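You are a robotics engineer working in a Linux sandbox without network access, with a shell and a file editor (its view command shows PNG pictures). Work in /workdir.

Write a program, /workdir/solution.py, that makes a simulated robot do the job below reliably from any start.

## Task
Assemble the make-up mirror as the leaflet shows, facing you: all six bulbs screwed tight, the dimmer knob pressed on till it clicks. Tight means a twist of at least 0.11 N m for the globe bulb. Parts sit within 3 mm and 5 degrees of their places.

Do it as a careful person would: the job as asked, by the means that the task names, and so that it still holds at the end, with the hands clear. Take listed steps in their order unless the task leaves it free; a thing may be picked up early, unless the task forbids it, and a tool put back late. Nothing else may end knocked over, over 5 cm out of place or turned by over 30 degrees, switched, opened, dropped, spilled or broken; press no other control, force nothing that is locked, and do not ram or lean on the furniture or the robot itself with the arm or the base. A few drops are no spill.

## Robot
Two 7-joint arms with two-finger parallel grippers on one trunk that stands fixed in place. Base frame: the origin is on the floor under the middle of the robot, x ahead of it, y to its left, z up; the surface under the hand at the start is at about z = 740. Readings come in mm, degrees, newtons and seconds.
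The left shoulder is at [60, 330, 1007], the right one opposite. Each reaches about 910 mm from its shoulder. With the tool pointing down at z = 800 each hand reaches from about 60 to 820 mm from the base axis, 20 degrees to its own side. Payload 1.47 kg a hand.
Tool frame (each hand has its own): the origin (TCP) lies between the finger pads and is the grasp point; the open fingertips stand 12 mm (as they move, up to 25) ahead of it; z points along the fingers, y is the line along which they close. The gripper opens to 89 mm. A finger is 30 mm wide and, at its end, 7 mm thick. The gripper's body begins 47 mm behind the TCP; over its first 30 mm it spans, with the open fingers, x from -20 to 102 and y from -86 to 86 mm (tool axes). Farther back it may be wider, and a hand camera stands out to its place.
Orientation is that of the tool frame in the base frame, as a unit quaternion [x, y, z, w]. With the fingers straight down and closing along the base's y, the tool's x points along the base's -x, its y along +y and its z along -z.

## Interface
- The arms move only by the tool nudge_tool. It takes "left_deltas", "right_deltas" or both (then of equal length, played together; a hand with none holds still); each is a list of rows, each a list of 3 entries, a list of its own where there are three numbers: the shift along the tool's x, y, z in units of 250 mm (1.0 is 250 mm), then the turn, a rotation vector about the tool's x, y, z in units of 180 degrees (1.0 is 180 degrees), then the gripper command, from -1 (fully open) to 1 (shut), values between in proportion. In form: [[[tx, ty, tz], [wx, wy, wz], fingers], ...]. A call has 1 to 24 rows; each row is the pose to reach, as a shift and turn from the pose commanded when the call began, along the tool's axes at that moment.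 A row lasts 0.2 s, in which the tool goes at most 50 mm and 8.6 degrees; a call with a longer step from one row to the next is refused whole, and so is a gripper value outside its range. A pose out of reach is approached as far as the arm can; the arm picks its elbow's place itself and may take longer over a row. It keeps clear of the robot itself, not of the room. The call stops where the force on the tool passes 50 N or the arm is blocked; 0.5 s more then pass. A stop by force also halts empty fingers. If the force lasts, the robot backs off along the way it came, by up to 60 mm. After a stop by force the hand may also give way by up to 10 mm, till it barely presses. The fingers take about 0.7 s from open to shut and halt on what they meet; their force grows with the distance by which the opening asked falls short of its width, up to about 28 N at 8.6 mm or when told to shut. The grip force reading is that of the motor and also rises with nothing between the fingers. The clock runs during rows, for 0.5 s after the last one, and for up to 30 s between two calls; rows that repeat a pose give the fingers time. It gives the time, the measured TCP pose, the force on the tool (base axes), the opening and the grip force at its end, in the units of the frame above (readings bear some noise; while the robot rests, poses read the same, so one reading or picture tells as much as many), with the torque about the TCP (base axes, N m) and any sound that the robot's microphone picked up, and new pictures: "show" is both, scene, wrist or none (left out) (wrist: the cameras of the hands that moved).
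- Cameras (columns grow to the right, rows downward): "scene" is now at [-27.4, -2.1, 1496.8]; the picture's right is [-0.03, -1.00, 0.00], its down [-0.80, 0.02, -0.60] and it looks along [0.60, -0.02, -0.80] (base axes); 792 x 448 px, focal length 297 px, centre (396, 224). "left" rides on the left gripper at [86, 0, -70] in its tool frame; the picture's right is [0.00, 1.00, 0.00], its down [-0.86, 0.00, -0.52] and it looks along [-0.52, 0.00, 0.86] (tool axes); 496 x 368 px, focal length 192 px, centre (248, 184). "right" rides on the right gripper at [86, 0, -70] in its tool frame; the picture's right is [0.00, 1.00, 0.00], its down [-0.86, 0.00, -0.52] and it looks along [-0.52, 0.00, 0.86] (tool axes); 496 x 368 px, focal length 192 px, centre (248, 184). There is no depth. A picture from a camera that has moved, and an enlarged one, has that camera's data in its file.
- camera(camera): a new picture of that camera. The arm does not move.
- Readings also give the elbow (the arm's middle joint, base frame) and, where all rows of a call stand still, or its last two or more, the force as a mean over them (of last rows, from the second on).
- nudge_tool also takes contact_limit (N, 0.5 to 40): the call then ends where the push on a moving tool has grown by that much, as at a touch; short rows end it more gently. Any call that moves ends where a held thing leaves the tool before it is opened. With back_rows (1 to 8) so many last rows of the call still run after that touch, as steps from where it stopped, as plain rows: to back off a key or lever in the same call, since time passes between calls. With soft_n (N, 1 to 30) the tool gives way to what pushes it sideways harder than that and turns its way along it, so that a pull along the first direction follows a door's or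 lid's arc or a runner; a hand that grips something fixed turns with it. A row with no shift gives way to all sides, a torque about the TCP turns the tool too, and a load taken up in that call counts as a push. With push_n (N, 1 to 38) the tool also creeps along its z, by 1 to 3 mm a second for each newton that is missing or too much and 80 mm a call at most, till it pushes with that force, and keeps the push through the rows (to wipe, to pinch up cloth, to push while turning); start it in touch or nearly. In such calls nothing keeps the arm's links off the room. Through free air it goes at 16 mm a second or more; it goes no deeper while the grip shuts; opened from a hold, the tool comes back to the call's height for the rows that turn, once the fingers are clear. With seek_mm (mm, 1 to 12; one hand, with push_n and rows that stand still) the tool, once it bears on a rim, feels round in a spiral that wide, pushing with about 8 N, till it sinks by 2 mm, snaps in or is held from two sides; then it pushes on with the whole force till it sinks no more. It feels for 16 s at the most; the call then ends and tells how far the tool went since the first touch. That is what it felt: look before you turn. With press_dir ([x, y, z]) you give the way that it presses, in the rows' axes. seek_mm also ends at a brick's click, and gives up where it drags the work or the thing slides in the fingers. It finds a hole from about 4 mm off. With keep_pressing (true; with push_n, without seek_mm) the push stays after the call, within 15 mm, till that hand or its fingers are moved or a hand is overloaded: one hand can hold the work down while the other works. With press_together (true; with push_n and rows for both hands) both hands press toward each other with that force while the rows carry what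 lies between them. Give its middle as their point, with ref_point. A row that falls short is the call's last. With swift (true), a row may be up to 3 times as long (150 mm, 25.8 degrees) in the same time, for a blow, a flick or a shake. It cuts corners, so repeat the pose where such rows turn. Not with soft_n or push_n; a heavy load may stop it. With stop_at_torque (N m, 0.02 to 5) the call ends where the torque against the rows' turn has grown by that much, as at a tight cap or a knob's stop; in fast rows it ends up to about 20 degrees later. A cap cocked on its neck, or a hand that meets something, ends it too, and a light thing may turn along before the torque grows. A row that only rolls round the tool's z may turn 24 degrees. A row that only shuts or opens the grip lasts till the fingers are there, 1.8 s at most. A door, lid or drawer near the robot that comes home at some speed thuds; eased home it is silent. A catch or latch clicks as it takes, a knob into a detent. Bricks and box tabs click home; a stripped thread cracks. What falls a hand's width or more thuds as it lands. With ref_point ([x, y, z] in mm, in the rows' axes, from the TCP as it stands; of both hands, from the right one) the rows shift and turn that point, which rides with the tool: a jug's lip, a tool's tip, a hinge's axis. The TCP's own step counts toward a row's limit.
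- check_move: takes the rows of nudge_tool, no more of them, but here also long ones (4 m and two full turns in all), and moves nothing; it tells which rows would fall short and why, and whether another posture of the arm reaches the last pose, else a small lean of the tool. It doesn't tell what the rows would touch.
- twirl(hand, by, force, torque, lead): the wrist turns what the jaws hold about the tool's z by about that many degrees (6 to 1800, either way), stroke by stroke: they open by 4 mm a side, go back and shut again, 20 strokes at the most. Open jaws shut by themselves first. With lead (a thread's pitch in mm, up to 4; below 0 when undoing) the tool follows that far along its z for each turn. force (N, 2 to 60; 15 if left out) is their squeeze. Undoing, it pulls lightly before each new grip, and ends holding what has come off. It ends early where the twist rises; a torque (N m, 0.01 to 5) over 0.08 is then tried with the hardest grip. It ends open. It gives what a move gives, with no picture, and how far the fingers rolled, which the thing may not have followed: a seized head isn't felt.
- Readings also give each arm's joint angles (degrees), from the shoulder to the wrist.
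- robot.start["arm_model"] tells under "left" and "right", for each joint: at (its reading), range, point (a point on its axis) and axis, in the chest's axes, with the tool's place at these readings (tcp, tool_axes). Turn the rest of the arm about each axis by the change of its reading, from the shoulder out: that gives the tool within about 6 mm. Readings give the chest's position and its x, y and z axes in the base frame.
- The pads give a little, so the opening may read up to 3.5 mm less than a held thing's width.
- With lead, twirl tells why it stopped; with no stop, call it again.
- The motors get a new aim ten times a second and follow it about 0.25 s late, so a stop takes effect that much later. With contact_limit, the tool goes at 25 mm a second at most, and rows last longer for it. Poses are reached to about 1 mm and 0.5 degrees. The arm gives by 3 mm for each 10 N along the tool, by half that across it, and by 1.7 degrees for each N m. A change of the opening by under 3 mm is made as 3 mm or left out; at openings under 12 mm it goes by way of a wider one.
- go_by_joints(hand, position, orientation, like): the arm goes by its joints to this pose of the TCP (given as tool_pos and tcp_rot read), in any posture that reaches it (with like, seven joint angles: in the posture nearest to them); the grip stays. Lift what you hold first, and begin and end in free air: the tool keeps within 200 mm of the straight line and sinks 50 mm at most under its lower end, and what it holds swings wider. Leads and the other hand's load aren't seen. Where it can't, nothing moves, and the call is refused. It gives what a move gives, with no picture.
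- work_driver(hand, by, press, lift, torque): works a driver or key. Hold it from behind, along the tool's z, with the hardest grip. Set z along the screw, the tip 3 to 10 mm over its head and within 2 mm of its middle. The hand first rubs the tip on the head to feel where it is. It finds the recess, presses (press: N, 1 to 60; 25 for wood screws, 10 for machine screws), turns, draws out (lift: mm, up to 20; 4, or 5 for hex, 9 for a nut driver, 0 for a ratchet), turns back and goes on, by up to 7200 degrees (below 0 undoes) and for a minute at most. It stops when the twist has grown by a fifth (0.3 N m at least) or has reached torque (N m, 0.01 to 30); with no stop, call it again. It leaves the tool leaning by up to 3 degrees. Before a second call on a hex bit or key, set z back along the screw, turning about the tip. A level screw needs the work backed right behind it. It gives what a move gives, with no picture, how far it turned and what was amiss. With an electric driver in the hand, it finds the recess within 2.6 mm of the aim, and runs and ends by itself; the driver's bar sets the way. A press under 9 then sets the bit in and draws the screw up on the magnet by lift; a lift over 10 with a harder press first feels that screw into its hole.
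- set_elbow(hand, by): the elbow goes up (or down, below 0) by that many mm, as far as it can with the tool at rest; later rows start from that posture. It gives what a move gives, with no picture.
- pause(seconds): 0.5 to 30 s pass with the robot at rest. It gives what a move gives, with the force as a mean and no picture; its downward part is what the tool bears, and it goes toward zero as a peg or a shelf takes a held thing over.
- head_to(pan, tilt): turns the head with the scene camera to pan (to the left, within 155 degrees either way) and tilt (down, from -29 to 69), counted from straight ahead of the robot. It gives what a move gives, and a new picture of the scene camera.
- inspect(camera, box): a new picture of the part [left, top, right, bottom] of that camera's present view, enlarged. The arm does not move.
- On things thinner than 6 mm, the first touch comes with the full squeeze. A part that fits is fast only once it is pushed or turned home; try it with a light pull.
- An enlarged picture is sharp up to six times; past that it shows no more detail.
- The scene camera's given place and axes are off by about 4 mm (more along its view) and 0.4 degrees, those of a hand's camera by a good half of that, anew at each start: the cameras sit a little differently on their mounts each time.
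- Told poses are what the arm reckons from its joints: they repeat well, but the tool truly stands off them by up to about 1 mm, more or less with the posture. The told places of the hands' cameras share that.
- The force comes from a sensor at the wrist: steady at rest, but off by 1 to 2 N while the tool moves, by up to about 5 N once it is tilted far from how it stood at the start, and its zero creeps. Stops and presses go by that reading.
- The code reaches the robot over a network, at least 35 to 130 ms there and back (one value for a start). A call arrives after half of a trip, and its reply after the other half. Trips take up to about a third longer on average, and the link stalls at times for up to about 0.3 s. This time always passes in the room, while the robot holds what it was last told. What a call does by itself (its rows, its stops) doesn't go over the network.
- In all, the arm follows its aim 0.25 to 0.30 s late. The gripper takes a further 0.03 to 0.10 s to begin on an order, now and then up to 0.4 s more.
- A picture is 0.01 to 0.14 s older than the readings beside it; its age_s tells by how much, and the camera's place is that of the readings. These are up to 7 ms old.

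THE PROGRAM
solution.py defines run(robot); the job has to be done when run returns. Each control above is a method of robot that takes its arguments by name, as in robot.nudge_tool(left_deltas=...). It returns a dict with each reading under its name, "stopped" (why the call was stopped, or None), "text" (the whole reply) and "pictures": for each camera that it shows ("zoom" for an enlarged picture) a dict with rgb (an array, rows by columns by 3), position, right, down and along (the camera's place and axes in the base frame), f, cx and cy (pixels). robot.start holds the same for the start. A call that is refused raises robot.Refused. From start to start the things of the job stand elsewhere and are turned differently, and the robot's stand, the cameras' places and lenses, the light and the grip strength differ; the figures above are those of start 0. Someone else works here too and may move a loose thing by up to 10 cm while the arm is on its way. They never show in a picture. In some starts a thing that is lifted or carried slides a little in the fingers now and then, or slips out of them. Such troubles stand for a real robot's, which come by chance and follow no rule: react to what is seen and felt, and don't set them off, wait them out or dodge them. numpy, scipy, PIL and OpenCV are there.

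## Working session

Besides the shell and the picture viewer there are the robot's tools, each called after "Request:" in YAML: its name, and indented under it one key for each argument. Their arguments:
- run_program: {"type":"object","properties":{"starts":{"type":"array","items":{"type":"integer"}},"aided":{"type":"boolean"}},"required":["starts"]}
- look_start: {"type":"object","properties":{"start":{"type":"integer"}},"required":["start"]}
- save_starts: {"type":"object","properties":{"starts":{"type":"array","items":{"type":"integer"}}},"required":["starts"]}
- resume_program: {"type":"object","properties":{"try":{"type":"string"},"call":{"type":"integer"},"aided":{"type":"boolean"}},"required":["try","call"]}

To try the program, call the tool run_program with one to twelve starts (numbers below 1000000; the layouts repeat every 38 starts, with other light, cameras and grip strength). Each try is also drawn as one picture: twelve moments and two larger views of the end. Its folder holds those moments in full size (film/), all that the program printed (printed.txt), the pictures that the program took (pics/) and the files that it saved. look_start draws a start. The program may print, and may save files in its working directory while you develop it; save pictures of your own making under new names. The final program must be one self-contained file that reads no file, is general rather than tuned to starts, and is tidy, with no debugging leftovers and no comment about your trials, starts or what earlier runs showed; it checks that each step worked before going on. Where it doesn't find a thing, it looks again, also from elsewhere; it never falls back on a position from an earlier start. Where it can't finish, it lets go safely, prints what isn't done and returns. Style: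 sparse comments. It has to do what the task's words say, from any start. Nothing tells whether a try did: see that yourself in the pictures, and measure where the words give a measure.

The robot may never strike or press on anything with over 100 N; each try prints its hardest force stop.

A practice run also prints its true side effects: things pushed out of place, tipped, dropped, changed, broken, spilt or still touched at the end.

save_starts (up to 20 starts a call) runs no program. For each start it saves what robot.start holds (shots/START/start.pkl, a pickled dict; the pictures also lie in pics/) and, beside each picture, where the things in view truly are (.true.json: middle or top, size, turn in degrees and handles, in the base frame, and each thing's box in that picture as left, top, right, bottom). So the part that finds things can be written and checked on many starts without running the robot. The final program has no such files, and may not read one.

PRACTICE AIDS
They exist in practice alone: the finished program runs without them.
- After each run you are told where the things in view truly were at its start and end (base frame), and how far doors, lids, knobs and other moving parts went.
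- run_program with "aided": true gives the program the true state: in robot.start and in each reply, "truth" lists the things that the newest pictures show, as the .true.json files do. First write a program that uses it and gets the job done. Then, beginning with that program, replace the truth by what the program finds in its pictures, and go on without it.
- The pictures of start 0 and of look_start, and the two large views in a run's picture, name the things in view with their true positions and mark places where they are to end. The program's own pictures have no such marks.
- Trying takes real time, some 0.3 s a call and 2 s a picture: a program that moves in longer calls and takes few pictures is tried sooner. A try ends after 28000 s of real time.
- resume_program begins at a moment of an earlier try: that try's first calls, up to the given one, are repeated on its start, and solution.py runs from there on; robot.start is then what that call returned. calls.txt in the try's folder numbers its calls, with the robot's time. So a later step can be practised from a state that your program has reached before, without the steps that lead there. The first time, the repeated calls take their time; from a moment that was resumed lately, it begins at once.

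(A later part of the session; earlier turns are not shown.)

```bash
cd /workdir && cat src/d_parts.py src/e_find.py
```

```text
# ---------------------------------------------------------------- the parts

PARTS = 'foot', 'knob', 'dish', 'frame'
BOARD_TOP, FOOT_TOP, FRAME_REST = TABLE + 8, TABLE + 20, TABLE + 41
TABLE_HALF, TABLE_DEPTH = 615, 820

# The frame's origin is the middle of its plate: x across, y up, z out of its face.
SOCKETS = np.array([(x, y, 25.) for y in (90, 0, -90) for x in (-74, 74)])
TONGUE_END = np.array([0, -182., 0])
# The foot's origin is under its middle: x to its right, y to its back.
SLOT, RING, SHAFT = np.array([0, 29, 54.]), np.array([-60, -18.2, 20]), np.array([66, -22, 20.])
SEATS = {'knob': shift(SHAFT + 19 * Z), 'dish': shift(RING + 26 * Z),
         'frame': pose((0, 29, 204), np.array([X, Z, -Y]).T)}
# A board's origin is the middle of its floor; y points to the side with the holders.
HOLDERS = np.array([(x, 30, 13.) for x in (-75, -15, 45)])
# A bulb's origin is the centre of its globe; z points to its base.
GLOBE, BULB_TIP = 20., 41.

SHAPES = {
    'bulb': [(shift(0, 0, 0), (0, 0, 0), GLOBE), (shift(0, 0, 19), (0, 0, 0), 10.5), (shift(0, 0, 31), (0, 0, 4), 7)],
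    'knob': [(shift(0, 0, -9), (13, 9), 0)],
    'dish': [(shift(0, 0, -13), (28, 13), 0)],
    'foot': [(shift(0, 0, 10), (100, 57.5, 10), 0), (shift(SLOT - 17 * Z), (33, 17, 17), 0),
             (shift(RING + 2.5 * Z), (25, 2.5), 0), (shift(SHAFT + 7 * Z), (3, 7), 0)],
    'frame': [(shift(0, 0, 0), (98, 120, 9), 0), (shift(0, -151, 0), (23, 31, 9), 0)]
    + [(shift(s - 8 * Z), (11, 8), 0) for s in SOCKETS],
    'rest': [(shift(0, -35, -35), (95, 155, 6), 0)] + [(shift(0, y, -21), (88, 13, 12), 0) for y in (95, -92)],
    'board': [(shift(0, 0, -2.5), (110, 75, 5.5), 0)],
    'holder': [(shift(0, 0, -6.5), (13.7, 6.5), 0)],
    'leaflet': [(turn(Y, 20) @ shift(15, 0, 142), (15, 212, 142), 0), (shift(145, 0, 130), (55, 212, 135), 0)],
}


def socket_outline(eye):
    return drum(eye, np.zeros(3), 11.05, 13.7, GOLD, 16)


def mouth_outline(eye):
    """A socket seen from close by."""
    near = unit(eye * [1, 1, 0])
    lip, floor = ring(-1.4 * Z, 7.4, GOLD, 24, -1), ring(-14.4 * Z, 7.4, GOLD, 24, -1)
    return np.vstack([drum(eye, -.4 * Z, 11.5, 13.6, GOLD, 32), ring(np.zeros(3), 8.7, ANY, 24),
                      lip[lip[:, :3] @ near > 4], floor[floor[:, :3] @ near < -4]])


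def collar_outline(out):
    """What is seen of a socket past a bulb whose globe stands so far out."""
    def outline(eye):
        rows = np.vstack([drum(eye, -.4 * Z, 11.5, 13.6, GOLD, 40), ring(np.zeros(3), 8.7, ANY, 32)])
        return rows[~behind_bulb(out * Z + rows[:, :3] * [1, 1, -1], out * Z + eye * [1, 1, -1], .8)]
    return outline


def frame_outline(eye):
    return np.vstack([socket_outline(eye - s) + np.r_[s, np.zeros(9)] for s in SOCKETS])


def foot_outline(eye):
    dots = [ring(SHAFT + 18.5 * heading(210 - 40 * k), .5 + .18 * k, SHADE, 4) for k in range(3, 7)]
    return np.vstack([oblong(SLOT, (32.8, 16.9), GOLD, 6), oblong(SLOT, (23.6, 9.7), SHADE, 5),
                      hoop(eye, RING + 2.8 * Z, 22.5, 2.3, GOLD, 16),
                      block(eye, (0, 0, 10), (100, 57.5, 10), PALE, 12, 3)] + dots * int(norm(eye) < 400))


def knob_outline(eye):
    rim = ring(-2.2 * Z, 13, np.add(GOLD, (.6, 0, 0)), 32)
    return np.vstack([rim] + [ring(np.zeros(3), 11.6, ANY, 16)] * int(norm(eye) < 400))


def chamfer_outline(eye):
    """The knob seen from close by, over any ground."""
    rim = ring(-2.2 * Z, 13, ANY, 24)
    return np.vstack([rim[(rim[:, 6:9] + .6 * Z) @ unit(eye) > .2], ring(np.zeros(3), 11.6, ANY, 32)])


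def dish_outline(eye):
    return np.vstack([drum(eye, np.zeros(3), 28, 16, PINK, 32), ring(np.zeros(3), 24.2, ANY, 16)])


def tongue_outline(eye):
    return np.vstack([line((23 * s, -182, 9), (23 * s, -122, 9), s * X, PALE, 8) for s in (1, -1)]
                     + [line((-23, -182, 9), (23, -182, 9), -Y, PALE, 6)])


def holder_outline(eye):
    return np.vstack([ring(np.zeros(3), 7.7, SHADE, 20), ring(np.zeros(3), 13.7, ANY, 20)])


def board_outline(eye):
    return block(eye, (0, 0, -2.5), (110, 75, 5.5), DARK, 14)


def rest_outline(eye):
    return block(eye, (0, -35, -35.5), (95, 155, 5.5), DARK, 40)


def table_outline(eye):
    return oblong(np.array([TABLE_DEPTH / 2, 0, 0]), (TABLE_DEPTH / 2, TABLE_HALF), WOOD, 30)


def leaflet_outline(eye):
    return np.vstack([line((0, -210, 0), (0, 210, 0), -X, PALE, 24)] +
                     [line((0, 210 * s, 0), (22, 210 * s, 60), s * Y, PALE, 5) for s in (1, -1)])


def globe_outline(eye):
    return ball(eye, GLOBE, PALE)


def limb_outline(eye):
    """A globe seen from close by, where its shaded parts may be darker than the ground."""
    return ball(eye, GLOBE, ANY, 48)


def lamps_outline(eye):
    """The six globes of the finished frame, about the end of its tongue."""
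    rows = [ball(eye - centre, GLOBE, ANY) + np.r_[centre, np.zeros(9)] for centre in SOCKETS - TONGUE_END + 27.5 * Z]
    return np.vstack([edges[edges[:, 8] > -.3] for edges in rows])


def behind_bulb(points, eye, margin):
    way = points[:, None] + unit(eye - points[:, None]) * np.arange(1, 60, 1.5)[:, None]
    body = np.interp(way[..., 2], [15, 16, 21, 26.4, 26.5, 39, 42, 43], [0, 12, 9.5, 9, 6.4, 6.4, 0, -1])
    return ((norm(way) < GLOBE + margin / 2) | (norm(way[..., :2]) < body + margin)).any(1)


def bulb_outline(eye):
    near = unit(eye * [1, 1, 0] + 1e-6)
    side, rows = np.cross(Z, near), []
    cones = (12, 16, 9.5, 21, PALE, 3), (9.5, 21, 9, 26.5, PALE, 4), (6.4, 27, 6.4, 37, ANY, 5)
    for r0, h0, r1, h1, kind, n in cones:
        cos = (r0 - (r0 - r1) / (h1 - h0) * (eye[2] - h0)) / (eye @ near)
        for out in [cos * near + s * np.sqrt(1 - cos ** 2) * side for s in (1, -1) if abs(cos) < .9]:
            rows.append(line(r0 * out + h0 * Z, r1 * out + h1 * Z, out, kind, n))
    rim, joint, steep = ring(26.5 * Z, 9, PALE, 32), ring(26.5 * Z, 6.4, PALE, 20, -1), unit(eye - 26.5 * Z)[2]
    front, back = rim[rim[:, :3] @ near > 1], rim[rim[:, :3] @ near < -1]
    front[:, 6:9] = Z + front[:, 6:9] * (steep < 0)
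    rows += [front] * int(steep < .75) + [back] * int(.1 < steep < .75)
    rows += [joint[(joint[:, :3] @ near > 1) | (steep > .97)]] * int(steep > .5)
    dome = ball(eye - 35.6 * Z, 6.8, ANY, 24) + np.r_[35.6 * Z, np.zeros(9)]
    rows = np.vstack([ball(eye, GLOBE, PALE, 40), *rows, dome[dome[:, 2] > 35.5]])
    return rows[~behind_bulb(rows[:, :3], eye, -.3) & ((rows[:, 2] < 15.5) | (norm(rows[:, :3]) > GLOBE + .1))]


def held_outline(eye):
    """A bulb seen past its globe."""
    near, rows = unit(eye * [1, 1, 0]), []
    for radius, height, least, most in ((8.95, 26.5, .5, 2), (6.05, 39.45, .5, 2), (6.75, 38.2, -.1, .5)):
        rim = ring(height * Z, radius, ANY, 40)
        rows.append(rim[(rim[:, 6:9] @ near > least) & (rim[:, 6:9] @ near < most)])
    rows = np.vstack(rows)
    return np.vstack([limb_outline(eye), rows[~behind_bulb(rows[:, :3], eye, -2)]])


# ---------------------------------------------------------------- finding things

def best(found):
    return max(found, key=lambda f: f[0], default=(0, None))


def spun(point, yaws, anchor=(0, 0, 0)):
    return [shift(point) @ turn(Z, yaw) @ shift(np.negative(anchor)) for yaw in yaws]


def within(T, half, points):
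    return (np.abs(apply(inv(T), points)[..., :2]) < half).all(-1)


def level(point, z):
    return np.array([point[0], point[1], z])


def settle(picture, outline, T, yaw=2):
    """Refines the pose of something that stands level at a known height."""
    return fit([picture], outline, T, (5, 5, .3, .05, .05, yaw), 4)


def find_table(picture):
    """The middle of the table's front edge."""
    point = np.array([280, 0, TABLE])
    for way in (Y, X, Y):
        guesses = [point + s * way for s in range(-260, 261, 3)]
        point = max(guesses, key=lambda p: evidence(picture, table_outline, shift(p)))
    return point


def find_cloth(picture, centre, reach):
    """Boxes round large pink heaps."""
    points, layers, seen = picture.from_above(level(centre, TABLE + 20), reach, 8)
    pink = layers @ np.float32(PINK)
    count, labels = cv2.connectedComponents(((pink > np.median(pink[seen]) + .45) & seen).astype('u1'))
    heaps = [points[labels == i] for i in range(1, count) if (labels == i).sum() > 130]
    return [(shift((h.min(0) + h.max(0)) / 2), (*np.ptp(h, axis=0)[:2] / 2, 50), 0) for h in heaps]


def find_frame(picture, centre, reach, askew=False):
    spots = blobs(picture, GOLD, 9, level(centre, FRAME_REST + 19), reach + 120, 20)
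    layout, guesses = SOCKETS * [1, 1, 0], []
    for a in spots:
        for b in spots[np.abs(norm(spots - a) - 90) < 8]:
            yaw = np.degrees(np.arctan2(*(a - b)[1::-1])) - 90
            for socket in layout[:4]:
                T = spun(level(a, FRAME_REST), [yaw], socket)[0]
                misses = norm(apply(T, layout)[:, None, :2] - spots[:, :2]).min(1)
                guesses.append((np.exp(-(misses / 10) ** 2).sum(), T))
    score, T = best(match(picture, frame_outline, [T @ turn(Z, a) for a in (-2, 0, 2)], 8)
                    for _, T in sorted(guesses, key=lambda g: -g[0])[:6])
    if T is None:
        return score, T
    T = settle(picture, frame_outline, T)[1]
    if askew and score < .7:
        poses = [T @ motion((0, 0, sink, a, b, c))
                 for sink in (0, -20) for a in (-8, 0, 8) for b in (-9, 0, 9) for c in range(-9, 10, 3)]
        tries = sorted((match(picture, frame_outline, [P], 12) for P in poses), key=lambda f: -f[0])[:4]
        A = best(fit([picture], frame_outline, P, (8, 8, 15, 5, 5, 3), 8) for _, P in tries)[1]
        score, T = best([(score + .05, T), (match(picture, frame_outline, [A], 2)[0], A)])
    return score, best((match(picture, tongue_outline, [F], 2)[0], F) for F in (T, T @ turn(Z, 180)))[1]


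def find_rest(picture, frame, near):
    """Finds the frame's rest near a pose, by the edges that the frame leaves in view."""
    for span in (30, 6):
        rows, eye = rest_outline(picture.eye(near)), picture.eye(frame)
        points = apply(inv(frame) @ near, rows[:, :3])
        crossing = points + (eye - points) * (points[:, 2:] / (points[:, 2:] - eye[2]))
        rows = rows[~within(np.eye(4), (101, 123), crossing) & ~within(shift(0, -151, 0), (28, 36), crossing)]
        near = match(picture, lambda eye: rows, [near @ turn(Z, a) for a in range(-6, 7)], span)[1]
    return settle(picture, lambda eye: rows, near)


def find_foot(picture, centre, reach, free):
    spots = [p for p in blobs(picture, GOLD, 20, level(centre, TABLE + 42), reach + 30, 12) if free(p)][:4]
    score, T = best(match(picture, foot_outline, spun(p, range(0, 360, 10), SLOT - 12 * Z), 16, 4) for p in spots)
    if T is None:
        return score, T
    score, T = match(picture, foot_outline, [T @ turn(Z, a) for a in range(-8, 9, 2)], 8)
    return score, settle(picture, foot_outline, T)[1]


def find_boards(picture, centre, reach, free):
    found = []
    for p in [p for p in blobs(picture, DARK, 60, level(centre, BOARD_TOP), reach, 12) if free(p)][:5]:
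        score, T = match(picture, board_outline, spun(p, range(-90, 90, 6)), 60, 6)
        for span, cell in ((45, 3), (8, 2)):
            score, T = match(picture, board_outline, [T @ turn(Z, a) for a in range(-4, 5, 2)], span, cell)
        if score > .52:
            found.append((score, settle(picture, board_outline, T)[1]))
    return distinct(found, 140)[:2]


def holders_on(picture, board):
    """The three holders' mouths, whichever way round the board lies."""
    def score(places):
        return sum(match(picture, holder_outline, [shift(p)], 2, 1)[0] for p in places)
    return max((apply(board, HOLDERS * [a, b, 1]) for a in (1, -1) for b in (1, -1)), key=score)


def find_leaflet(picture, centre, reach):
    T = best(match(picture, leaflet_outline, spun(level(centre, TABLE) + (x, y, 0), range(-24, 25, 4)), 48, 8)
             for x in range(0, reach, 100) for y in range(-reach, reach + 1, 100))[1]
    return match(picture, leaflet_outline, [T @ turn(Z, a) for a in range(-4, 5)], 16)


def find_round(picture, outline, kind, radius, top, centre, reach, free):
    spots = [p for p in blobs(picture, kind, radius, level(centre, top - 3), reach, 16) if free(p)][:6]
    cell = min(2, 3 / picture.scale(centre))
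    return best(match(picture, outline, [shift(level(p, top))], .7 * radius, cell) for p in spots)


def find_globes(picture, centre, reach, free):
    spots = [p for p in blobs(picture, PALE, GLOBE, level(centre, TABLE + 27), reach, 60) if free(p)]
    eye = picture.pose[:3, 3]
    found = [match(picture, globe_outline, [shift(p + unit(eye - p) * d) for d in (0, -8, 10, 22)], 14) for p in spots]
    return distinct([f for f in found if f[0] > .4], 30)


def distinct(found, apart):
    kept = []
    for score, T in sorted(found, key=lambda f: -f[0]):
        if all(norm(T[:3, 3] - K[:3, 3]) > apart for _, K in kept):
            kept.append((score, T))
    return kept


def bulb_at(centre, axis):
    return pointing(centre, axis, np.cross(axis, (.1, .2, 1)))


def fit_globe(picture, centre):
    """Refines a globe's place: (share of its outline that fits, centre)."""
    view = pointing(centre, centre - picture.pose[:3, 3], X + .3 * Y)
    share, T = fit([picture], globe_outline, view, (4, 4, 15, 0, 0, 0), 3.5)
    return share, T[:3, 3]


def fit_bulb(picture, T):
    return fit([picture], bulb_outline, T, (2, 2, 2, 6, 6, 0), 2.5)


def leans(T, step, n):
    return [T @ motion((0, 0, 0, a * step, b * step, 0)) for a in range(-n, n + 1) for b in range(-n, n + 1)]


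def find_base(picture, centre, floor):
    """How a bulb lies whose globe has this centre: (whether the picture leaves no doubt, pose)."""
    tilts = np.radians([180, 165, 148, 130, 115, 100, 85, 70, 54, 36, 18, 0])
    poses = [bulb_at(centre, heading(a) * np.sin(t) - Z * np.cos(t))
             for t in tilts[centre[2] - 35 * np.cos(tilts) > floor + 2]
             for a in np.linspace(0, 360, int(1 + 40 * np.sin(t)), endpoint=False)]
    found = []
    for _, tip in distinct([(evidence(picture, bulb_outline, B, 2.5), B @ shift(40 * Z)) for B in poses], 9)[:8]:
        guess = max(leans(tip @ shift(-40 * Z), 3, 2), key=lambda B: evidence(picture, bulb_outline, B))
        share, B = fit_bulb(picture, guess)
        found.append(((share - .55) * len(bulb_outline(picture.eye(B))) + .3 * evidence(picture, bulb_outline, B), B))
    score, B = best(found)
    rival = best(f for f in found if angle(f[1][:3, 2], B[:3, 2]) > 14)[0]
    return score > max(rival + 4, 15) and angle(picture.eye(B), Z) < 135, B


def fit_limb(picture, T, reach=12):
    """Finds a globe that lies close before the camera; its turn stays."""
    view = pointing(T[:3, 3], T[:3, 3] - picture.pose[:3, 3], picture.pose[:3, 0])
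    axis = T[:3, 2] @ view[:3, :3]

    def outline(eye):
        rows = ball(eye, GLOBE, ANY, 64)
        return rows[rows[:, 6:9] @ axis < .75]

    depths = range(-reach, reach + 1, 3)
    guesses = [view] + [match(picture, outline, [view @ shift(0, 0, d)], reach, .7)[1] for d in depths]
    share, view = max((fit([picture], outline, guess, (2, 2, 4, 0, 0, 0), 1.2) for guess in guesses),
                      key=lambda f: f[0] - .012 * norm(f[1][:3, 3] - T[:3, 3]))
    return share, pose(view[:3, 3], T[:3, :3])


def fit_carried(picture, T):
    """Finds a bulb that is held from the side."""
    share, T = fit_limb(picture, T)
    return share, fit([picture], lambda eye: bulb_outline(eye) * (np.arange(12) < 9), T, (.2, .2, .2, 6, 6, 0), 2.5)[1]


def fit_held(picture, T):
    """Finds a bulb that is held end on."""
    T = fit_limb(picture, T)[1]
    tips = distinct([(evidence(picture, held_outline, L), L @ shift(40 * Z)) for L in leans(T, 1.5, 8)], 2.5)[:4]
    guesses = [T] + [tip @ shift(-40 * Z) for _, tip in tips]
    found = [fit([picture], held_outline, guess, (1, 1, 1, 3, 3, 0), 1) for guess in guesses]
    return max(found, key=lambda f: f[0] - .004 * angle(f[1][:3, 2], T[:3, 2]))


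def fit_collar(picture, B):
    """Finds the socket that a bulb points into: (share of it that fits, how far the globe stands out)."""
    def collar(out):
        return B @ shift(0, 0, out) @ turn(X, 180)
    out = max(np.arange(25, 47, .5), key=lambda out: match(picture, collar_outline(out), [collar(out)], 1, .5)[0])
    M = match(picture, collar_outline(out), [collar(out)], 2, .5)[1]
    share, M = fit([picture], collar_outline(out), M, (1, 1, 2, 0, 0, 0), 1.2)
    return share, apply(inv(B), picture.on_plane(picture.project(M[:3, 3]), B[:3, 3], B[:3, 0]))[2]


def pointer_yaw(picture, T):
    """The knob's pose, turned so that its y runs along the dark pointer."""
    along, across = np.linspace(4.5, 10, 12), np.linspace(-2.2, 2.2, 23)
    T = min((T @ turn(Z, yaw) for yaw in range(0, 360, 3)),
            key=lambda K: picture.at(picture.project(apply(K, np.outer(along, Y))))[..., 0].sum())
    light = picture.at(picture.project(apply(T, along[:, None, None] * Y + across[:, None] * X)), True).sum(-1)
    dark = np.maximum(0, (light[:, [0, -1]].min(1) + light.min(1))[:, None] / 2 - light) + 1e-6
    slope = np.polyfit(along, dark @ across / dark.sum(1), 1)[0]
    return T @ turn(Z, -np.degrees(np.clip(slope, -.15, .15)))


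def fit_foot(picture, T):
    return settle(picture, foot_outline, T)


def fit_dish(picture, T):
    return fit([picture], dish_outline, T, (3, 3, 1.5, 3, 3, 0), 4)


def fit_knob(picture, T):
    guesses = T, match(picture, chamfer_outline, [T], 9, .6)[1]
    share, T = best(fit([picture], chamfer_outline, guess, (3, 3, 1, 1.5, 1.5, 0), 1.5) for guess in guesses)
    return share, pointer_yaw(picture, T)
```

```bash
cd /workdir && cat src/f_bench.py
```

```text
# ---------------------------------------------------------------- the bench

ROUND = {'knob': (knob_outline, np.add(GOLD, (.4, 0, 0)), 13, 18), 'dish': (dish_outline, PINK, 28, 26)}


def leaning(point, tilt, toward, roll):
    """A pose at a point whose z points down, leaning toward a heading."""
    return shift(point) @ turn(Z, toward) @ turn(Y, 180 - tilt) @ turn(Z, roll)


class Bench:
    """The robot at its table: what stands where, and the ways to look, take and put."""

    def __init__(self, robot):
        self.robot, self.state = robot, robot.start
        self.room = Room({'mast': [(shift(-80, 0, 1100), (90, 70, 500), 0)],
                          'behind': [(shift(-768, 0, 1000), (500, 2000, 2000), 0)],
                          'table': [(shift(0, 0, TABLE - 500), (2000, 2000, 500), 0)]})
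        self.left, self.right = self.arms = Arm(self, 'left'), Arm(self, 'right')
        self.left.other, self.right.other = self.right, self.left
        self.scene, self.table, self.calibrated = None, None, False
        self.places, self.fitted, self.seen = {}, set(), set()
        self.count = self.setbacks = self.in_a_row = self.snaps = 0

    def call(self, name, **arguments):
        self.state = {**self.state, **getattr(self.robot, name)(**arguments)}
        self.snaps += 'heard: snap' in self.state['text']
        return self.state

    def note(self, name, T):
        self.places[name] = T
        self.room.things[name] = [(T @ S, half, r) for S, half, r in SHAPES[name.split()[0]]]
        for part in self.fitted & set(SEATS) if name == 'foot' else ():
            self.note(part, T @ SEATS[part])

    def add(self, kind, T):
        self.count += 1
        self.note(f'{kind} {self.count}', T)
        return f'{kind} {self.count}'

    def forget(self, *names):
        for name in names:
            self.places.pop(name, None)
            self.room.things.pop(name, None)

    def loose(self, kind):
        return [name for name in self.places if name.startswith(kind) and name not in self.fitted]

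    def missing(self, kind):
        return sum(name.startswith(kind) for name in self.places) < (6 if kind == 'bulb' else 1)

    def spot(self, name):
        return self.places[name][:3, 3]

    @property
    def bearer(self):
        """The arm that holds the frame, if any."""
        return next((arm for arm in self.arms if arm.held == 'frame'), None)

    def arm_for(self, name):
        """The arm on whose side of the table a thing lies."""
        return self.left if self.spot(name)[1] > self.table[1] else self.right

    def free(self, point, *names):
        """Whether a point lies over the table and not over the large things."""
        areas = {'frame': (0, (96, 118)), 'foot': (0, (98, 55)), 'leaflet': (300, (305, 240))}
        return (abs(point[1] - self.table[1]) < TABLE_HALF - 15 and point[0] > self.table[0] - 40 and
                not any(within(self.places[n] @ shift(x, 0, 0), half, point) for n, (x, half) in areas.items()
                        if n in self.places and n not in names and self.places[n][2, 2] > .9))

    def screened(self, picture, point):
        """Whether the dish or the standing frame, which mirrors things, lies on the line of sight to a point."""
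        way = point + unit(picture.pose[:3, 3] - point) * np.arange(-30, 600, 5)[:, None]
        screens = [('dish', (0, 0, -13), (18, 18, 18))]
        if 'frame' in self.fitted:
            screens.append(('frame', (0, 0, 30), (100, 122, 45)))
        return any((np.abs(apply(inv(self.places[name]), way) - middle) < half).all(1).any()
                   for name, middle, half in screens if name in self.places)

    def on_foot(self, point):
        """Whether a point lies over the foot's plate and not over its block."""
        T = self.places.get('foot')
        return T is not None and within(T, (98, 55), point) and not within(T @ shift(SLOT), (40, 24), point)

    def floor(self, point):
        if self.on_foot(point):
            return FOOT_TOP
        on_board = any(within(self.places[name], (110, 75), point) for name in self.loose('board'))
        return BOARD_TOP if on_board else TABLE

    # -- the scene camera

    def find_walls(self):
        self.call('head_to', pan=0, tilt=52)
        self.scene = Camera(self, 'scene', lambda: np.eye(4))
        self.table = find_table(Picture(self.scene.lens, self.scene))
        x, y = self.table[:2]
        self.room.things['walls'] = [(shift(0, y - TABLE_HALF - 485, 1000), (2000, 500, 2000), 0),
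                                     (shift(x + TABLE_DEPTH + 470, 0, 1000), (500, 2000, 2000), 0),
                                     (shift(x + 660, y + TABLE_HALF + 485, 1000), (500, 500, 2000), 0)]

    def survey(self):
        """Draws both arms back and notes everything that isn't fitted yet."""
        for arm in self.arms:
            arm.park()
        centre, reach = self.table + (330, 0, 0), 700
        picture = self.scene.overview([self.table + (x, y, 0) for x in (-30, 680) for y in (-570, 570)])
        if 'leaflet' not in self.places:
            self.room.things['cloth'] = find_cloth(picture, centre, reach)
            score, T = find_leaflet(picture, centre, 400)
            if score > .6:
                self.note('leaflet', T)
        if 'frame' not in self.fitted and not self.bearer:
            self.note_frame(picture, centre, reach)
        self.note_foot(picture, centre, reach)
        self.note_boards(picture, centre, reach)
        if 'dish' in self.fitted and 'foot' in self.places:
            if match(picture, dish_outline, [self.places['dish']], 4)[0] < .25:
                self.fitted.remove('dish')
        for name in ROUND:
            if name not in self.fitted and not self.note_round(name, picture, centre, reach):
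                self.forget(name)
        self.note_globes(picture, centre, reach)

    def note_frame(self, picture, centre, reach):
        """Finds the lying frame and, if it has shifted, its rest."""
        score, T = find_frame(picture, centre, reach, self.calibrated)
        if score < .5:
            return self.forget('frame')
        self.note('frame', T)
        rest = self.places.get('rest', T)
        if norm((T - rest)[:3, 3]) > 2.5:
            share, found = best(find_rest(picture, T, near) for near in (rest, flat(*T[:2, 3], FRAME_REST, yaw_of(T))))
            rest = found if share > .6 else rest
        self.note('rest', rest)

    def note_foot(self, picture, centre, reach):
        """Finds the foot, unless it still stands where it was put."""
        if 'foot' in self.fitted or 'frame' in self.fitted:
            share, T = fit_foot(picture, self.places['foot'])
            if share > .4 and norm(T[:3, 3] - self.spot('foot')) < 4:
                return
        if 'frame' in self.fitted:
            guesses = [self.places['foot'] @ turn(Z, a) for a in range(-30, 31, 3)]
            share, T = fit_foot(picture, match(picture, foot_outline, guesses, 120, 4)[1])
            if share > .4:
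                self.note('foot', T)
            return
        self.fitted.discard('foot')
        score, T = find_foot(picture, centre, reach, lambda p: self.free(p, 'foot'))
        if score > .5:
            self.note('foot', T)
        else:
            self.forget('foot')

    def note_boards(self, picture, centre, reach):
        rest = self.places.get('rest', shift(0, 0, 0)) @ shift(0, -35, 0)
        for _, T in find_boards(picture, centre, reach, lambda p: self.free(p) and not within(rest, (105, 165), p)):
            known = [name for name in self.loose('board') if norm(self.spot(name) - T[:3, 3]) < 150]
            if known:
                self.move_board(known[0], T @ turn(Z, 180 * (T[:3, 0] @ self.places[known[0]][:3, 0] < 0)))
            elif len(self.loose('board')) < 2:
                self.add('board', T)
                for mouth in holders_on(picture, T):
                    self.add('holder', shift(mouth))

    def holders_of(self, board):
        """A board's holders, with their places on it."""
        T = self.places[board]
        return {name: apply(inv(T), self.spot(name))
                for name in self.loose('holder') if within(T, (110, 75), self.spot(name))}

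    def move_board(self, board, T):
        for name, mouth in self.holders_of(board).items():
            self.note(name, shift(apply(T, mouth)))
        self.note(board, T)

    def note_round(self, name, picture, centre, reach):
        """Finds the knob or the dish on the table or, failing that, on the foot."""
        outline, kind, radius, height = ROUND[name]
        score, T = find_round(picture, outline, kind, radius, BOARD_TOP + height, centre, reach, self.free)
        if score < .6 and 'foot' in self.places:
            score, T = find_round(picture, outline, kind, radius, FOOT_TOP + height, self.spot('foot'), 110,
                                  self.on_foot)
        if score < .6:
            return False
        T = shift(picture.on_plane(picture.project(T[:3, 3]), (self.floor(T[:3, 3]) + height) * Z))
        self.note(name, settle(picture, outline, T, 0)[1])
        return True

    def note_globes(self, picture, centre, reach):
        """Notes the bulbs in view, and keeps those that may be hidden while any are missing."""
        known = [self.places[name] for name in self.loose('bulb')]
        self.forget(*self.loose('bulb'))
        for score, T in find_globes(picture, centre, reach, self.free):
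            point = T[:3, 3]
            if self.screened(picture, point) or score < .75 and fit_globe(self.scene.look(point, 30), point)[0] < .5:
                continue
            standing = picture.on_plane(picture.project(point), (BOARD_TOP + BULB_TIP) * Z)
            if all(norm((standing - self.spot(h))[:2]) > 12 for h in self.loose('holder')):
                standing = picture.on_plane(picture.project(point), (self.floor(point) + GLOBE) * Z)
            self.add('bulb', bulb_at(standing, -Z))
        for T in known:
            if self.missing('bulb') and all(norm(self.spot(name) - T[:3, 3]) > 35 for name in self.loose('bulb')):
                self.add('bulb', T)

    # -- the hand cameras

    def calibrate(self, arm):
        """Finds how a hand's camera sits, from three views of the frame with the wrist rolled."""
        F = self.places['frame']
        middle = apply(F, 25 * Z)
        toward = yaw_of(pointing(middle, Z, middle - arm.chain.points[1]))
        ways = [(tilt, [leaning(middle, tilt, toward, roll + sense * d) @ shift(0, 0, -215) for d in (0, 100, 200)])
                for tilt in (0, 15, 30) for roll in range(0, 360, 60) for sense in (1, -1)]
        views = [(tilt / 10 + arm.strain(poses[0]), poses) for tilt, poses in ways]
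        pictures = []
        first, second, _ = views[arm.reach(views)][1]
        for _ in range(3):
            if pictures:
                arm.roll(rotvec(inv(first) @ second)[2])
            pictures.append(arm.camera.look(apply(F, SOCKETS), 35))
        score, F = find_frame(pictures[0], middle, 110)
        arm.camera.mount = np.zeros(6)
        share = 0
        if score > .4:
            share, F = fit(pictures, frame_outline, F, (8, 8, .3, .1, .1, 2), 8, mount=(2.5, 2.5, 5, .25, .25, .25))
        if share < .65:
            arm.camera.mount = np.zeros(6)
            raise Trouble(f'the {arm.side} camera does not see the frame well')
        self.note('frame', F)

    def hover(self, arm, point, distance=250, away=None):
        """Brings the hand's camera over a point."""
        toward = yaw_of(pointing(point, Z, point - arm.chain.points[1])) if away is None else away
        views = [(tilt / 12, leaning(point, tilt, toward, roll) @ shift(0, 0, -distance) @ inv(arm.camera.offset))
                 for tilt in ((0, 15, 30) if away is None else (20, 30)) for roll in range(0, 360, 30)]
        arm.reach([(cost + arm.strain(T), [T]) for cost, T in views], width=89)

    def look_round(self, arm, point, away=None, reach=125):
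        """Looks down on a point and notes anew the loose things near it."""
        self.hover(arm, point, away=away)
        picture = arm.camera.look(point, reach + 25)
        for name in self.loose('board'):
            if norm(self.spot(name) - point) < reach + 110:
                self.check_board(arm, name, picture)
        for name in ROUND:
            if name in self.loose(name) and norm(self.spot(name) - point) < reach:
                self.note_round(name, picture, self.spot(name), 110)
        known = {name: self.places[name] for name in self.loose('bulb')}
        self.forget(*[name for name, T in known.items() if norm((T[:3, 3] - point)[:2]) < reach - 30])
        for _, T in find_globes(picture, point, reach, self.free):
            share, centre = fit_globe(picture, T[:3, 3])
            if share < .5 or not -6 < centre[2] - TABLE - GLOBE < 60 or self.screened(picture, centre):
                continue
            close = arm.camera.look(centre, 48)
            centre = fit_globe(close, centre)[1]
            sure, T = True, bulb_at(centre, -Z)
            if not self.holder_under(centre):
                sure, T = find_base(close, centre, self.floor(centre))
            same = [name for name, K in known.items() if norm(K[:3, 3] - centre) < 30]
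            name = same[0] if same else self.add('bulb', T)
            self.note(name, known[name] if name in self.seen and not sure else T)
            if sure:
                self.seen.add(name)
        return picture

    def check_board(self, arm, name, picture):
        """Follows a board, with its holders, to where a picture shows it past the fingers and the things on it."""
        T, fingers = self.places[name], hand_balls(arm.opening)
        eye, fingers = picture.eye(T), fingers[fingers[:, 2] > -70]
        holders = [holder_outline(eye - mouth) + np.r_[mouth, np.zeros(9)] for mouth in self.holders_of(name).values()]
        rows = np.vstack([board_outline(eye)] + holders)
        covers = [(apply(arm.pose, sphere[:3]), sphere[3]) for sphere in fingers]
        covers += [(self.spot(thing), radius)
                   for kind, radius in (('bulb', GLOBE), ('knob', 15), ('dish', 32)) for thing in self.loose(kind)]
        for centre, radius in covers:
            sight, edges = apply(inv(T), centre) - eye, rows[:, :3] - eye
            rows = rows[norm(unit(edges) - unit(sight)) > radius / norm(sight) + 4 / norm(edges)]
        if len(picture.trace(rows, T)[0]) < 25:
            return
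        for span, enough in ((10, .55), (45, .9)):
            guesses = T, match(picture, lambda eye: rows, [T @ turn(Z, a) for a in range(-3, 4)], span)[1]
            share, found = max((settle(picture, lambda eye: rows, guess) for guess in guesses),
                               key=lambda f: f[0] - .2 * norm(f[1][:3, 3] - T[:3, 3]) / span)
            if share > enough:
                return self.move_board(name, found)

    def holder_under(self, centre):
        mouth = centre - (BULB_TIP - 13) * Z
        return next((name for name in self.loose('holder') if norm((self.spot(name) - mouth) / (13, 13, 6)) < 1), None)

    # -- taking and putting

    def roomy(self, poses, width, skip=(), up=(14, 30, 50)):
        """The least gap that the hand keeps on its ways to each of these poses: along its z, and from above."""
        poses = np.asarray(poses)
        lanes = [poses @ shift(0, 0, -back) for back in (0, 12, 25, 45, 70)] + [shift(0, 0, z) @ poses for z in up]
        gaps = np.full(len(poses), 200.)
        for lane in lanes:
            clear = gaps > 0
            gaps[clear] = np.minimum(gaps[clear], self.room.hand_clearance(lane[clear], hand_balls(width), skip))
        return gaps

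    def grip_room(self, poses, size, name):
        """The least gap that the hand keeps as it comes to a thing and shuts on it."""
        return np.minimum(self.roomy(poses, size + 11), self.room.hand_clearance(poses, hand_balls(size), (name,)))

    def hidden(self, arm, poses, name):
        """Whether something stands between a thing and the hand's camera in each of these poses."""
        eyes = (poses @ arm.camera.offset)[:, :3, 3]
        sights = self.spot(name) + (eyes - self.spot(name))[:, None] * np.linspace(.1, .6, 9)[:, None]
        skip = name, 'table', *self.loose('board'), *self.loose('holder'), *self.fitted & set(SEATS)
        return self.room.clearance(sights, 0, skip) < 9

    def take(self, arm, name, grasps, size, refit, view=48, square=False, spare=.5):
        """Grips a thing by the best of (cost, grasp in its own frame, poses it is to pass); gives that one's index."""
        width, T = size + 11, self.places[name]
        poses = T @ np.array([grasp[1] for grasp in grasps])
        gaps, blind = self.grip_room(poses, size, name), self.hidden(arm, poses @ shift(0, 0, -70), name)
        costs = arm.strain(poses) + np.where(gaps > spare, np.maximum(0, 4 - gaps), np.inf) + 5 * blind
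        index = arm.reach([(c + cost, [P @ shift(0, 0, -70), P] + [S @ G for S in then or [shift(0, 0, 55) @ T]])
                           for c, P, (cost, G, then) in zip(costs, poses, grasps)], width=width)
        share, found = refit(arm.camera.look(T[:3, 3], view), T)
        if blind[index] and share < .6:
            found = T
        elif share < .45 or norm(found[:3, 3] - T[:3, 3]) > 14:
            self.seen.discard(name)
            raise Moved(f'the {name.split()[0]} is not where it was')
        self.note(name, found)
        moved = found @ inv(T)
        P = (moved if square else shift(found[:3, 3] - T[:3, 3]) @ turn(Z, rotvec(moved)[2], T[:3, 3])) @ poses[index]
        arm.move(P @ shift(0, 0, -32))
        if arm.move(P, step=5, settle=1, contact_limit=5):
            if norm((P - arm.pose)[:3, 3]) > 4:
                raise Trouble(f'the fingers met something by the {name.split()[0]}')
            arm.move(shift(0, 0, 1.5) @ arm.pose, settle=1)
        if abs(arm.grip(0) - size + 1.5) > 4:
            arm.grip(width)
            raise Trouble(f'the fingers missed the {name.split()[0]}')
        arm.held, arm.grasp, arm.source = name, inv(found) @ arm.pose, found
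        self.forget(name)
        return index

    def lift(self, arm):
        """Lifts the held thing, at first slanting away from what overhangs it."""
        def way(aside):
            return [shift(aside + up * Z) @ arm.pose for up in (13, 55)]

        def gap(aside):
            return min(0, self.room.hand_clearance(between([arm.pose, *way(aside)], 5, 8)[1:], arm.balls()).min())

        asides = [0 * Z] + [14 * spoke for spoke in spokes(8) if not self.holder_under(arm.load[:3, 3])]
        arm.move(*way(max(asides, key=lambda aside: gap(aside) - norm(aside) / 7)), step=20, settle=1)

    def check_hold(self, arm, size, refit):
        """Looks how the held thing sits in the fingers."""
        picture = arm.camera.look(arm.load[:3, 3], size / 2 + 28)
        share, T = refit(picture, arm.load)
        if arm.held in ROUND and (share < .7 or norm((T - arm.load)[:3, 3]) > 2):
            slid = [refit(picture, arm.pose @ shift(x, 0, z) @ inv(arm.grasp))
                    for x in (-5, 0, 5) for z in range(-6, 7, 3)]
            share, T = max(slid, key=lambda f: f[0] - .008 * norm((f[1] - arm.load)[:3, 3]))
        if abs(arm.opening - size + 1.5) > 5:
            raise Slipped(f'the {arm.held.split()[0]} left the fingers')
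        if share > .45:
            arm.grasp = inv(T) @ arm.pose
        if share > .7 and arm.held.startswith('bulb'):
            self.centre(arm)

    def centre(self, arm):
        """Trims the camera's mount by a held globe, which lies midway between the fingers."""
        off = .7 * np.clip(inv(arm.grasp)[1, 3], -1, 1)
        arm.camera.mount = arm.camera.mount + off * np.array([-1.62, 0, 0, 0, .31, 0])
        arm.grasp = arm.grasp @ shift(0, off, 0)

    def release(self, arm, width, back=65):
        name, T = arm.held, arm.load
        arm.grip(width)
        arm.held = None
        self.note(name, T)
        arm.move(arm.pose @ shift(0, 0, -back), step=25)
```

```bash
cd /workdir && cat src/g_job.py src/k_run.py
```

```text
# ---------------------------------------------------------------- the job

# How far ahead of the TCP a globe's centre is held: from the side, and end on.
SIDE_DEPTHS, END_DEPTH = (14, 17, 19.5), 8
# How steeply the hand comes at the lying frame's edge.
PITCH = 35
# How far a globe's centre stands out from the socket's mouth.
LOOSE, TIGHT = 37.8, 29.5
# The thread's lead in mm a degree, the degrees for which it surely runs free, and the twist to reach in N m.
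LEAD, FREE_TURNS, TWIST = 2.25 / 360, 760, .19


def top_grasp(depth, side, over=0, lean=0):
    """A grasp of the frame's top edge."""
    return turn(X, lean, np.array([0, 120, -9.])) @ pointing((0, 144 - depth, over), -Y, side * X)


def lit(k):
    """The name of the bulb in a socket."""
    return f'bulb in socket {k}'


def facing(T, out, roll):
    """A pose on a thing's z axis that points back at it."""
    return T @ pointing(out * Z, -Z, Y) @ turn(Z, roll)


class Job(Bench):

    def __init__(self, robot):
        super().__init__(robot)
        self.righted, self.raised, self.stand = False, None, None
        self.turned, self.tight, self.laid = {}, set(), set()

    def prepare(self):
        self.find_walls()
        self.survey()
        for arm in self.arms:
            if 'frame' not in self.places:
                self.search('frame')
            self.calibrate(arm)
            arm.park()
        F = self.places['frame']
        picture = self.scene.look(apply(F, SOCKETS), 35)
        fit([picture], frame_outline, F, (.3, .3, .3, .05, .05, .1), 12, mount=(4, 4, 8, .4, .4, .4))
        self.forget('leaflet', 'rest')
        self.calibrated = True
        self.survey()
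        self.sweep('bulb')

    # -- bulbs into the holders

    def lying(self):
        return [name for name in self.loose('bulb') if not self.holder_under(self.spot(name))]

    def stand_bulbs(self, chosen):
        """Stands the chosen bulbs in the holders, where the hand can take them end on."""
        waiting, arm = set(), None
        for _ in range(16):
            names = [name for name in chosen() if name not in waiting]
            if not names:
                return
            name = min(names, key=lambda n: (self.arm_for(n) is not arm, n not in self.seen, self.spot(n)[0]))
            arm = self.arm_for(name)
            arm.other.park()
            point = self.spot(name)
            try:
                for away in (None, 90 * arm.sign, 180):
                    if name in self.places and name not in self.seen:
                        self.look_round(arm, point, away)
                if name in chosen():
                    self.stand_bulb(arm, name)
                    waiting = set()
            except Moved:
                continue
            except Cramped:
                if arm.held:
                    raise
                waiting.add(name)

    def crowding(self, point, *parts):
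        """Whether a bulb here would hinder the taking of a part that is still loose."""
        for name in set(parts or SEATS) & set(self.places) - self.fitted:
            if name in ROUND and norm((self.spot(name) - point)[:2]) < ROUND[name][2] + 48:
                return True
            if name == 'frame':
                globe = Room({'globe': [(shift(point), (0, 0, 0), GLOBE)]})
                lanes = [between(way[:3], 15, 8) for way in self.frame_ways()]
                if all(globe.hand_clearance(lane, hand_balls(48)).min() < 5 for lane in lanes):
                    return True
        return False

    def in_the_way(self, *parts):
        """The bulbs that hinder the taking of these parts, or that lie by the place of the foot."""
        return [name for name in self.loose('bulb') if self.crowding(self.spot(name), *parts) or
                (not parts or 'foot' in parts) and name in self.lying() and
                any(within(T, (150, 105), self.spot(name)) for T in (self.places.get('foot', self.stand), self.stand))]

    def bulb_places(self, arm, name, hinders):
        """(cost, pose) of a bulb stood in a free holder or, once, laid on a free spot."""
        places = []
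        for holder in self.loose('holder'):
            T = bulb_at(self.spot(holder) + (BULB_TIP - 13) * Z, -Z)
            across = self.arm_for(holder) is not arm
            skip = name, holder, 'table', *self.loose('board')
            gap = self.room.hand_clearance([T, shift(-20 * Z) @ T], as_balls(SHAPES['bulb']), skip)
            if gap.min() > 0 and not self.crowding(T[:3, 3]) and (self.in_a_row > 1 or not across):
                places += [(30 * across, T @ turn(Z, roll)) for roll in range(0, 360, 30)]
        spots = np.array([self.table + (x, arm.sign * y, 0) for x in range(90, 400, 30) for y in range(210, 500, 30)])
        gaps = self.room.clearance(spots[:, None] + 10 * Z, 0, (name, 'table'))
        gaps *= [not self.crowding(spot + GLOBE * Z) for spot in spots]
        i = np.argmax(np.minimum(gaps, 90) - .05 * norm(spots - (450, 330 * arm.sign, TABLE)))
        if gaps[i] > 55 and name not in self.laid and (places or hinders):
            places += [(25, leaning(spots[i] + (GLOBE + .5) * Z, 69, toward, roll))
                       for toward in (-45, 0, 45) for roll in range(0, 360, 30)]
        return places

    def place_costs(self, arm, name, places, grasps):
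        poses = np.array([T for _, T in places])[None] @ np.array(grasps)[:, None]
        cost = np.array([c for c, _ in places]) + arm.strain(poses)
        ok = np.isfinite(cost) & (poses[..., 2, 2] < -.2) & (np.abs(poses[..., 2, 1]) < .55)
        gaps = np.full(cost.shape, -1.)
        gaps[ok] = self.roomy(poses[ok], 51, (name,))
        return cost + np.where(gaps > 1.5, np.maximum(0, 5 - gaps), np.inf)

    def stand_bulb(self, arm, name):
        B, places = self.places[name], self.bulb_places(arm, name, name in self.in_the_way())
        base = yaw_of(pointing(B[:3, 3], Z, B[:3, 2] + 1e-6 * X))
        rolls = *range(-45, 46, 15), *range(135, 226, 15)
        aims = [leaning(B[:3, 3], tilt, base + toward, roll - toward) for tilt in (0, 15, 30, 42, 54)
                for toward in ((0, 30, -30, 60, -60, 90, -90, 180) if tilt else (0,)) for roll in rolls]
        poses = np.array([aims @ shift(0, 0, -depth) for depth in SIDE_DEPTHS])
        clear = self.grip_room(poses.reshape(-1, 4, 4), 2 * GLOBE, name).reshape(len(poses), -1) > .5
        grasps = inv(B) @ poses[clear & (clear.cumsum(0) == 1) & np.isfinite(arm.strain(poses))]
        grasps = grasps[np.abs(grasps[:, 2, 1]) < .72]
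        if not len(grasps) or not places:
            raise Cramped('a bulb is hemmed in')
        axis = grasps[:, 2, :3]
        costs = self.place_costs(arm, name, places, grasps).min(1) + norm(grasps[:, :3, 3])
        costs += np.interp(np.abs(axis[:, 1]), (0, .52, .72), (0, 4, 25)) + 5 * (axis[:, 0] < 0) - 3 * axis[:, 2]
        self.take(arm, name, [(c, G, None) for c, G in zip(costs, grasps)], 2 * GLOBE, fit_bulb)
        self.lift(arm)
        self.check_hold(arm, 2 * GLOBE, fit_carried)
        costs = self.place_costs(arm, name, places, [arm.grasp])[0]
        ends = [T @ arm.grasp for _, T in places]
        ways = [(c, [shift(0, 0, 60) @ P, P, P @ shift(0, 0, -65)]) for c, P in zip(costs, ends)]
        T = places[arm.reach(ways)][1]
        holder = self.holder_under(T[:3, 3])
        self.check_hold(arm, 2 * GLOBE, fit_carried)
        arm.move(shift(0, 0, 17) @ T @ arm.grasp, step=20, settle=1)
        if not holder:
            arm.move(T @ arm.grasp, step=2, settle=1, contact_limit=2.5)
        elif not arm.insert(T, -Z, 7):
            raise Trouble('a bulb does not go into its holder')
        self.release(arm, 51)
        self.note(name, T)
        if not holder:
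            self.seen.discard(name)
            self.laid.add(name)
            return
        share, B = fit_limb(arm.camera.look(T[:3, 3], 48), T)
        if share < .45 or not self.holder_under(B[:3, 3]):
            raise Trouble('a bulb does not stay in its holder')

    # -- setbacks

    def sweep(self, kind):
        """Looks over the table with the hands' cameras while something of this kind is missing."""
        for x, y in ((330, 200), (130, 330), (480, 160), (380, 430), (130, 100)):
            for arm in self.arms:
                if not self.missing(kind):
                    return
                point = self.table + (x, y * arm.sign, 0)
                arm.other.park()
                try:
                    picture = self.look_round(arm, point, reach=190)
                except Cramped:
                    continue
                if kind in ROUND:
                    self.note_round(kind, picture, point, 190)
                elif kind != 'bulb':
                    (self.note_foot if kind == 'foot' else self.note_frame)(picture, point, 190)

    def search(self, kind):
        """Looks for a missing thing with the scene camera, then with the hands' cameras."""
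        self.survey()
        self.sweep(kind)
        if not self.loose(kind):
            raise Trouble(f'no {kind} is to be seen')

    def set_down(self, arm):
        """Puts the held thing back where it was taken, or failing that straight down."""
        T = arm.source
        try:
            if arm.held != 'foot':
                if arm.load[2, 3] < TABLE + 85:
                    arm.move(shift(0, 0, 30) @ arm.pose, step=5, contact_limit=8)
                arm.travel(*[shift(0, 0, up) @ T @ arm.grasp for up in (60, 0)])
                arm.move(shift(0, 0, 17) @ T @ arm.grasp, step=20)
                if self.holder_under(T[:3, 3]):
                    arm.insert(T, -Z, 7)
        except Slipped:
            return
        except Trouble as trouble:
            print(f'Setback: {trouble}.')
        arm.move(shift(0, 0, TABLE - arm.pose[2, 3]) @ arm.pose, step=5, contact_limit=2.5)

    def clear_hand(self, arm):
        """Lets go of what the hand holds, unless it is the frame, and draws it back from what is near."""
        if arm.held and arm.grip(0) > 10:
            if arm is self.bearer:
                arm.move(shift(0, 0, 40) @ arm.pose, step=10, contact_limit=15)
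                return
            self.set_down(arm)
        arm.held = None
        if arm.width < arm.opening - 3:
            arm.grip(min(89, arm.opening + 10))
        if self.room.hand_clearance(arm.pose, arm.balls()) < 30:
            arm.move(arm.pose @ shift(0, 0, -65), step=15, contact_limit=15)

    def next_step(self):
        if not self.calibrated:
            return self.prepare
        if 'knob' in self.fitted and 'foot' in self.fitted and not self.snaps:
            return self.press_knob
        for name, step in zip(PARTS, (self.turn_foot, self.install_knob, self.install_dish, self.install_frame)):
            if name not in self.fitted:
                if self.bearer:
                    return step if name == 'frame' else self.lay_frame
                return step if name in self.places else lambda: self.search(name)
        if len(self.tight) < 6:
            return self.install_bulb
        return None if self.righted else self.right_frame

    def work(self):
        """Takes the steps in their order; after a setback it clears the hands, looks again and goes on."""
        unsure = False
        while self.in_a_row < 6 and self.setbacks < 25:
            try:
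                if unsure:
                    for arm in self.arms:
                        self.clear_hand(arm)
                    if self.calibrated:
                        self.survey()
                    unsure = False
                step = self.next_step()
                if step is None:
                    self.survey()
                    if self.next_step() is None:
                        return
                else:
                    step()
                    self.in_a_row, self.left.vain, self.right.vain = 0, [], []
            except Exception as trouble:
                print(f'Setback: {trouble}.')
                self.in_a_row, self.setbacks, unsure = self.in_a_row + 1, self.setbacks + 1, True
                for arm in self.arms:
                    arm.vain.append(arm.pose)

    def finish(self):
        for arm in self.arms:
            for act in (self.lay_frame if self.bearer else lambda: None, lambda: self.clear_hand(arm), arm.park):
                try:
                    act()
                except Exception as trouble:
                    print(f'Setback: {trouble}.')
        undone = [f'the {name} is not in place' for name in PARTS if name not in self.fitted]
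        if 'knob' in self.fitted and not self.snaps:
            undone.append('the knob has not clicked')
        if len(self.tight) < 6:
            undone.append(f'{6 - len(self.tight)} of the bulbs are not tight')
        elif not self.righted:
            undone.append('the frame may lean in its slot')
        print(f'Not done: {"; ".join(undone)}.' if undone else 'The mirror is assembled and all six bulbs are tight.')


def run(robot):
    job = Job(robot)
    job.work()
    job.finish()
```

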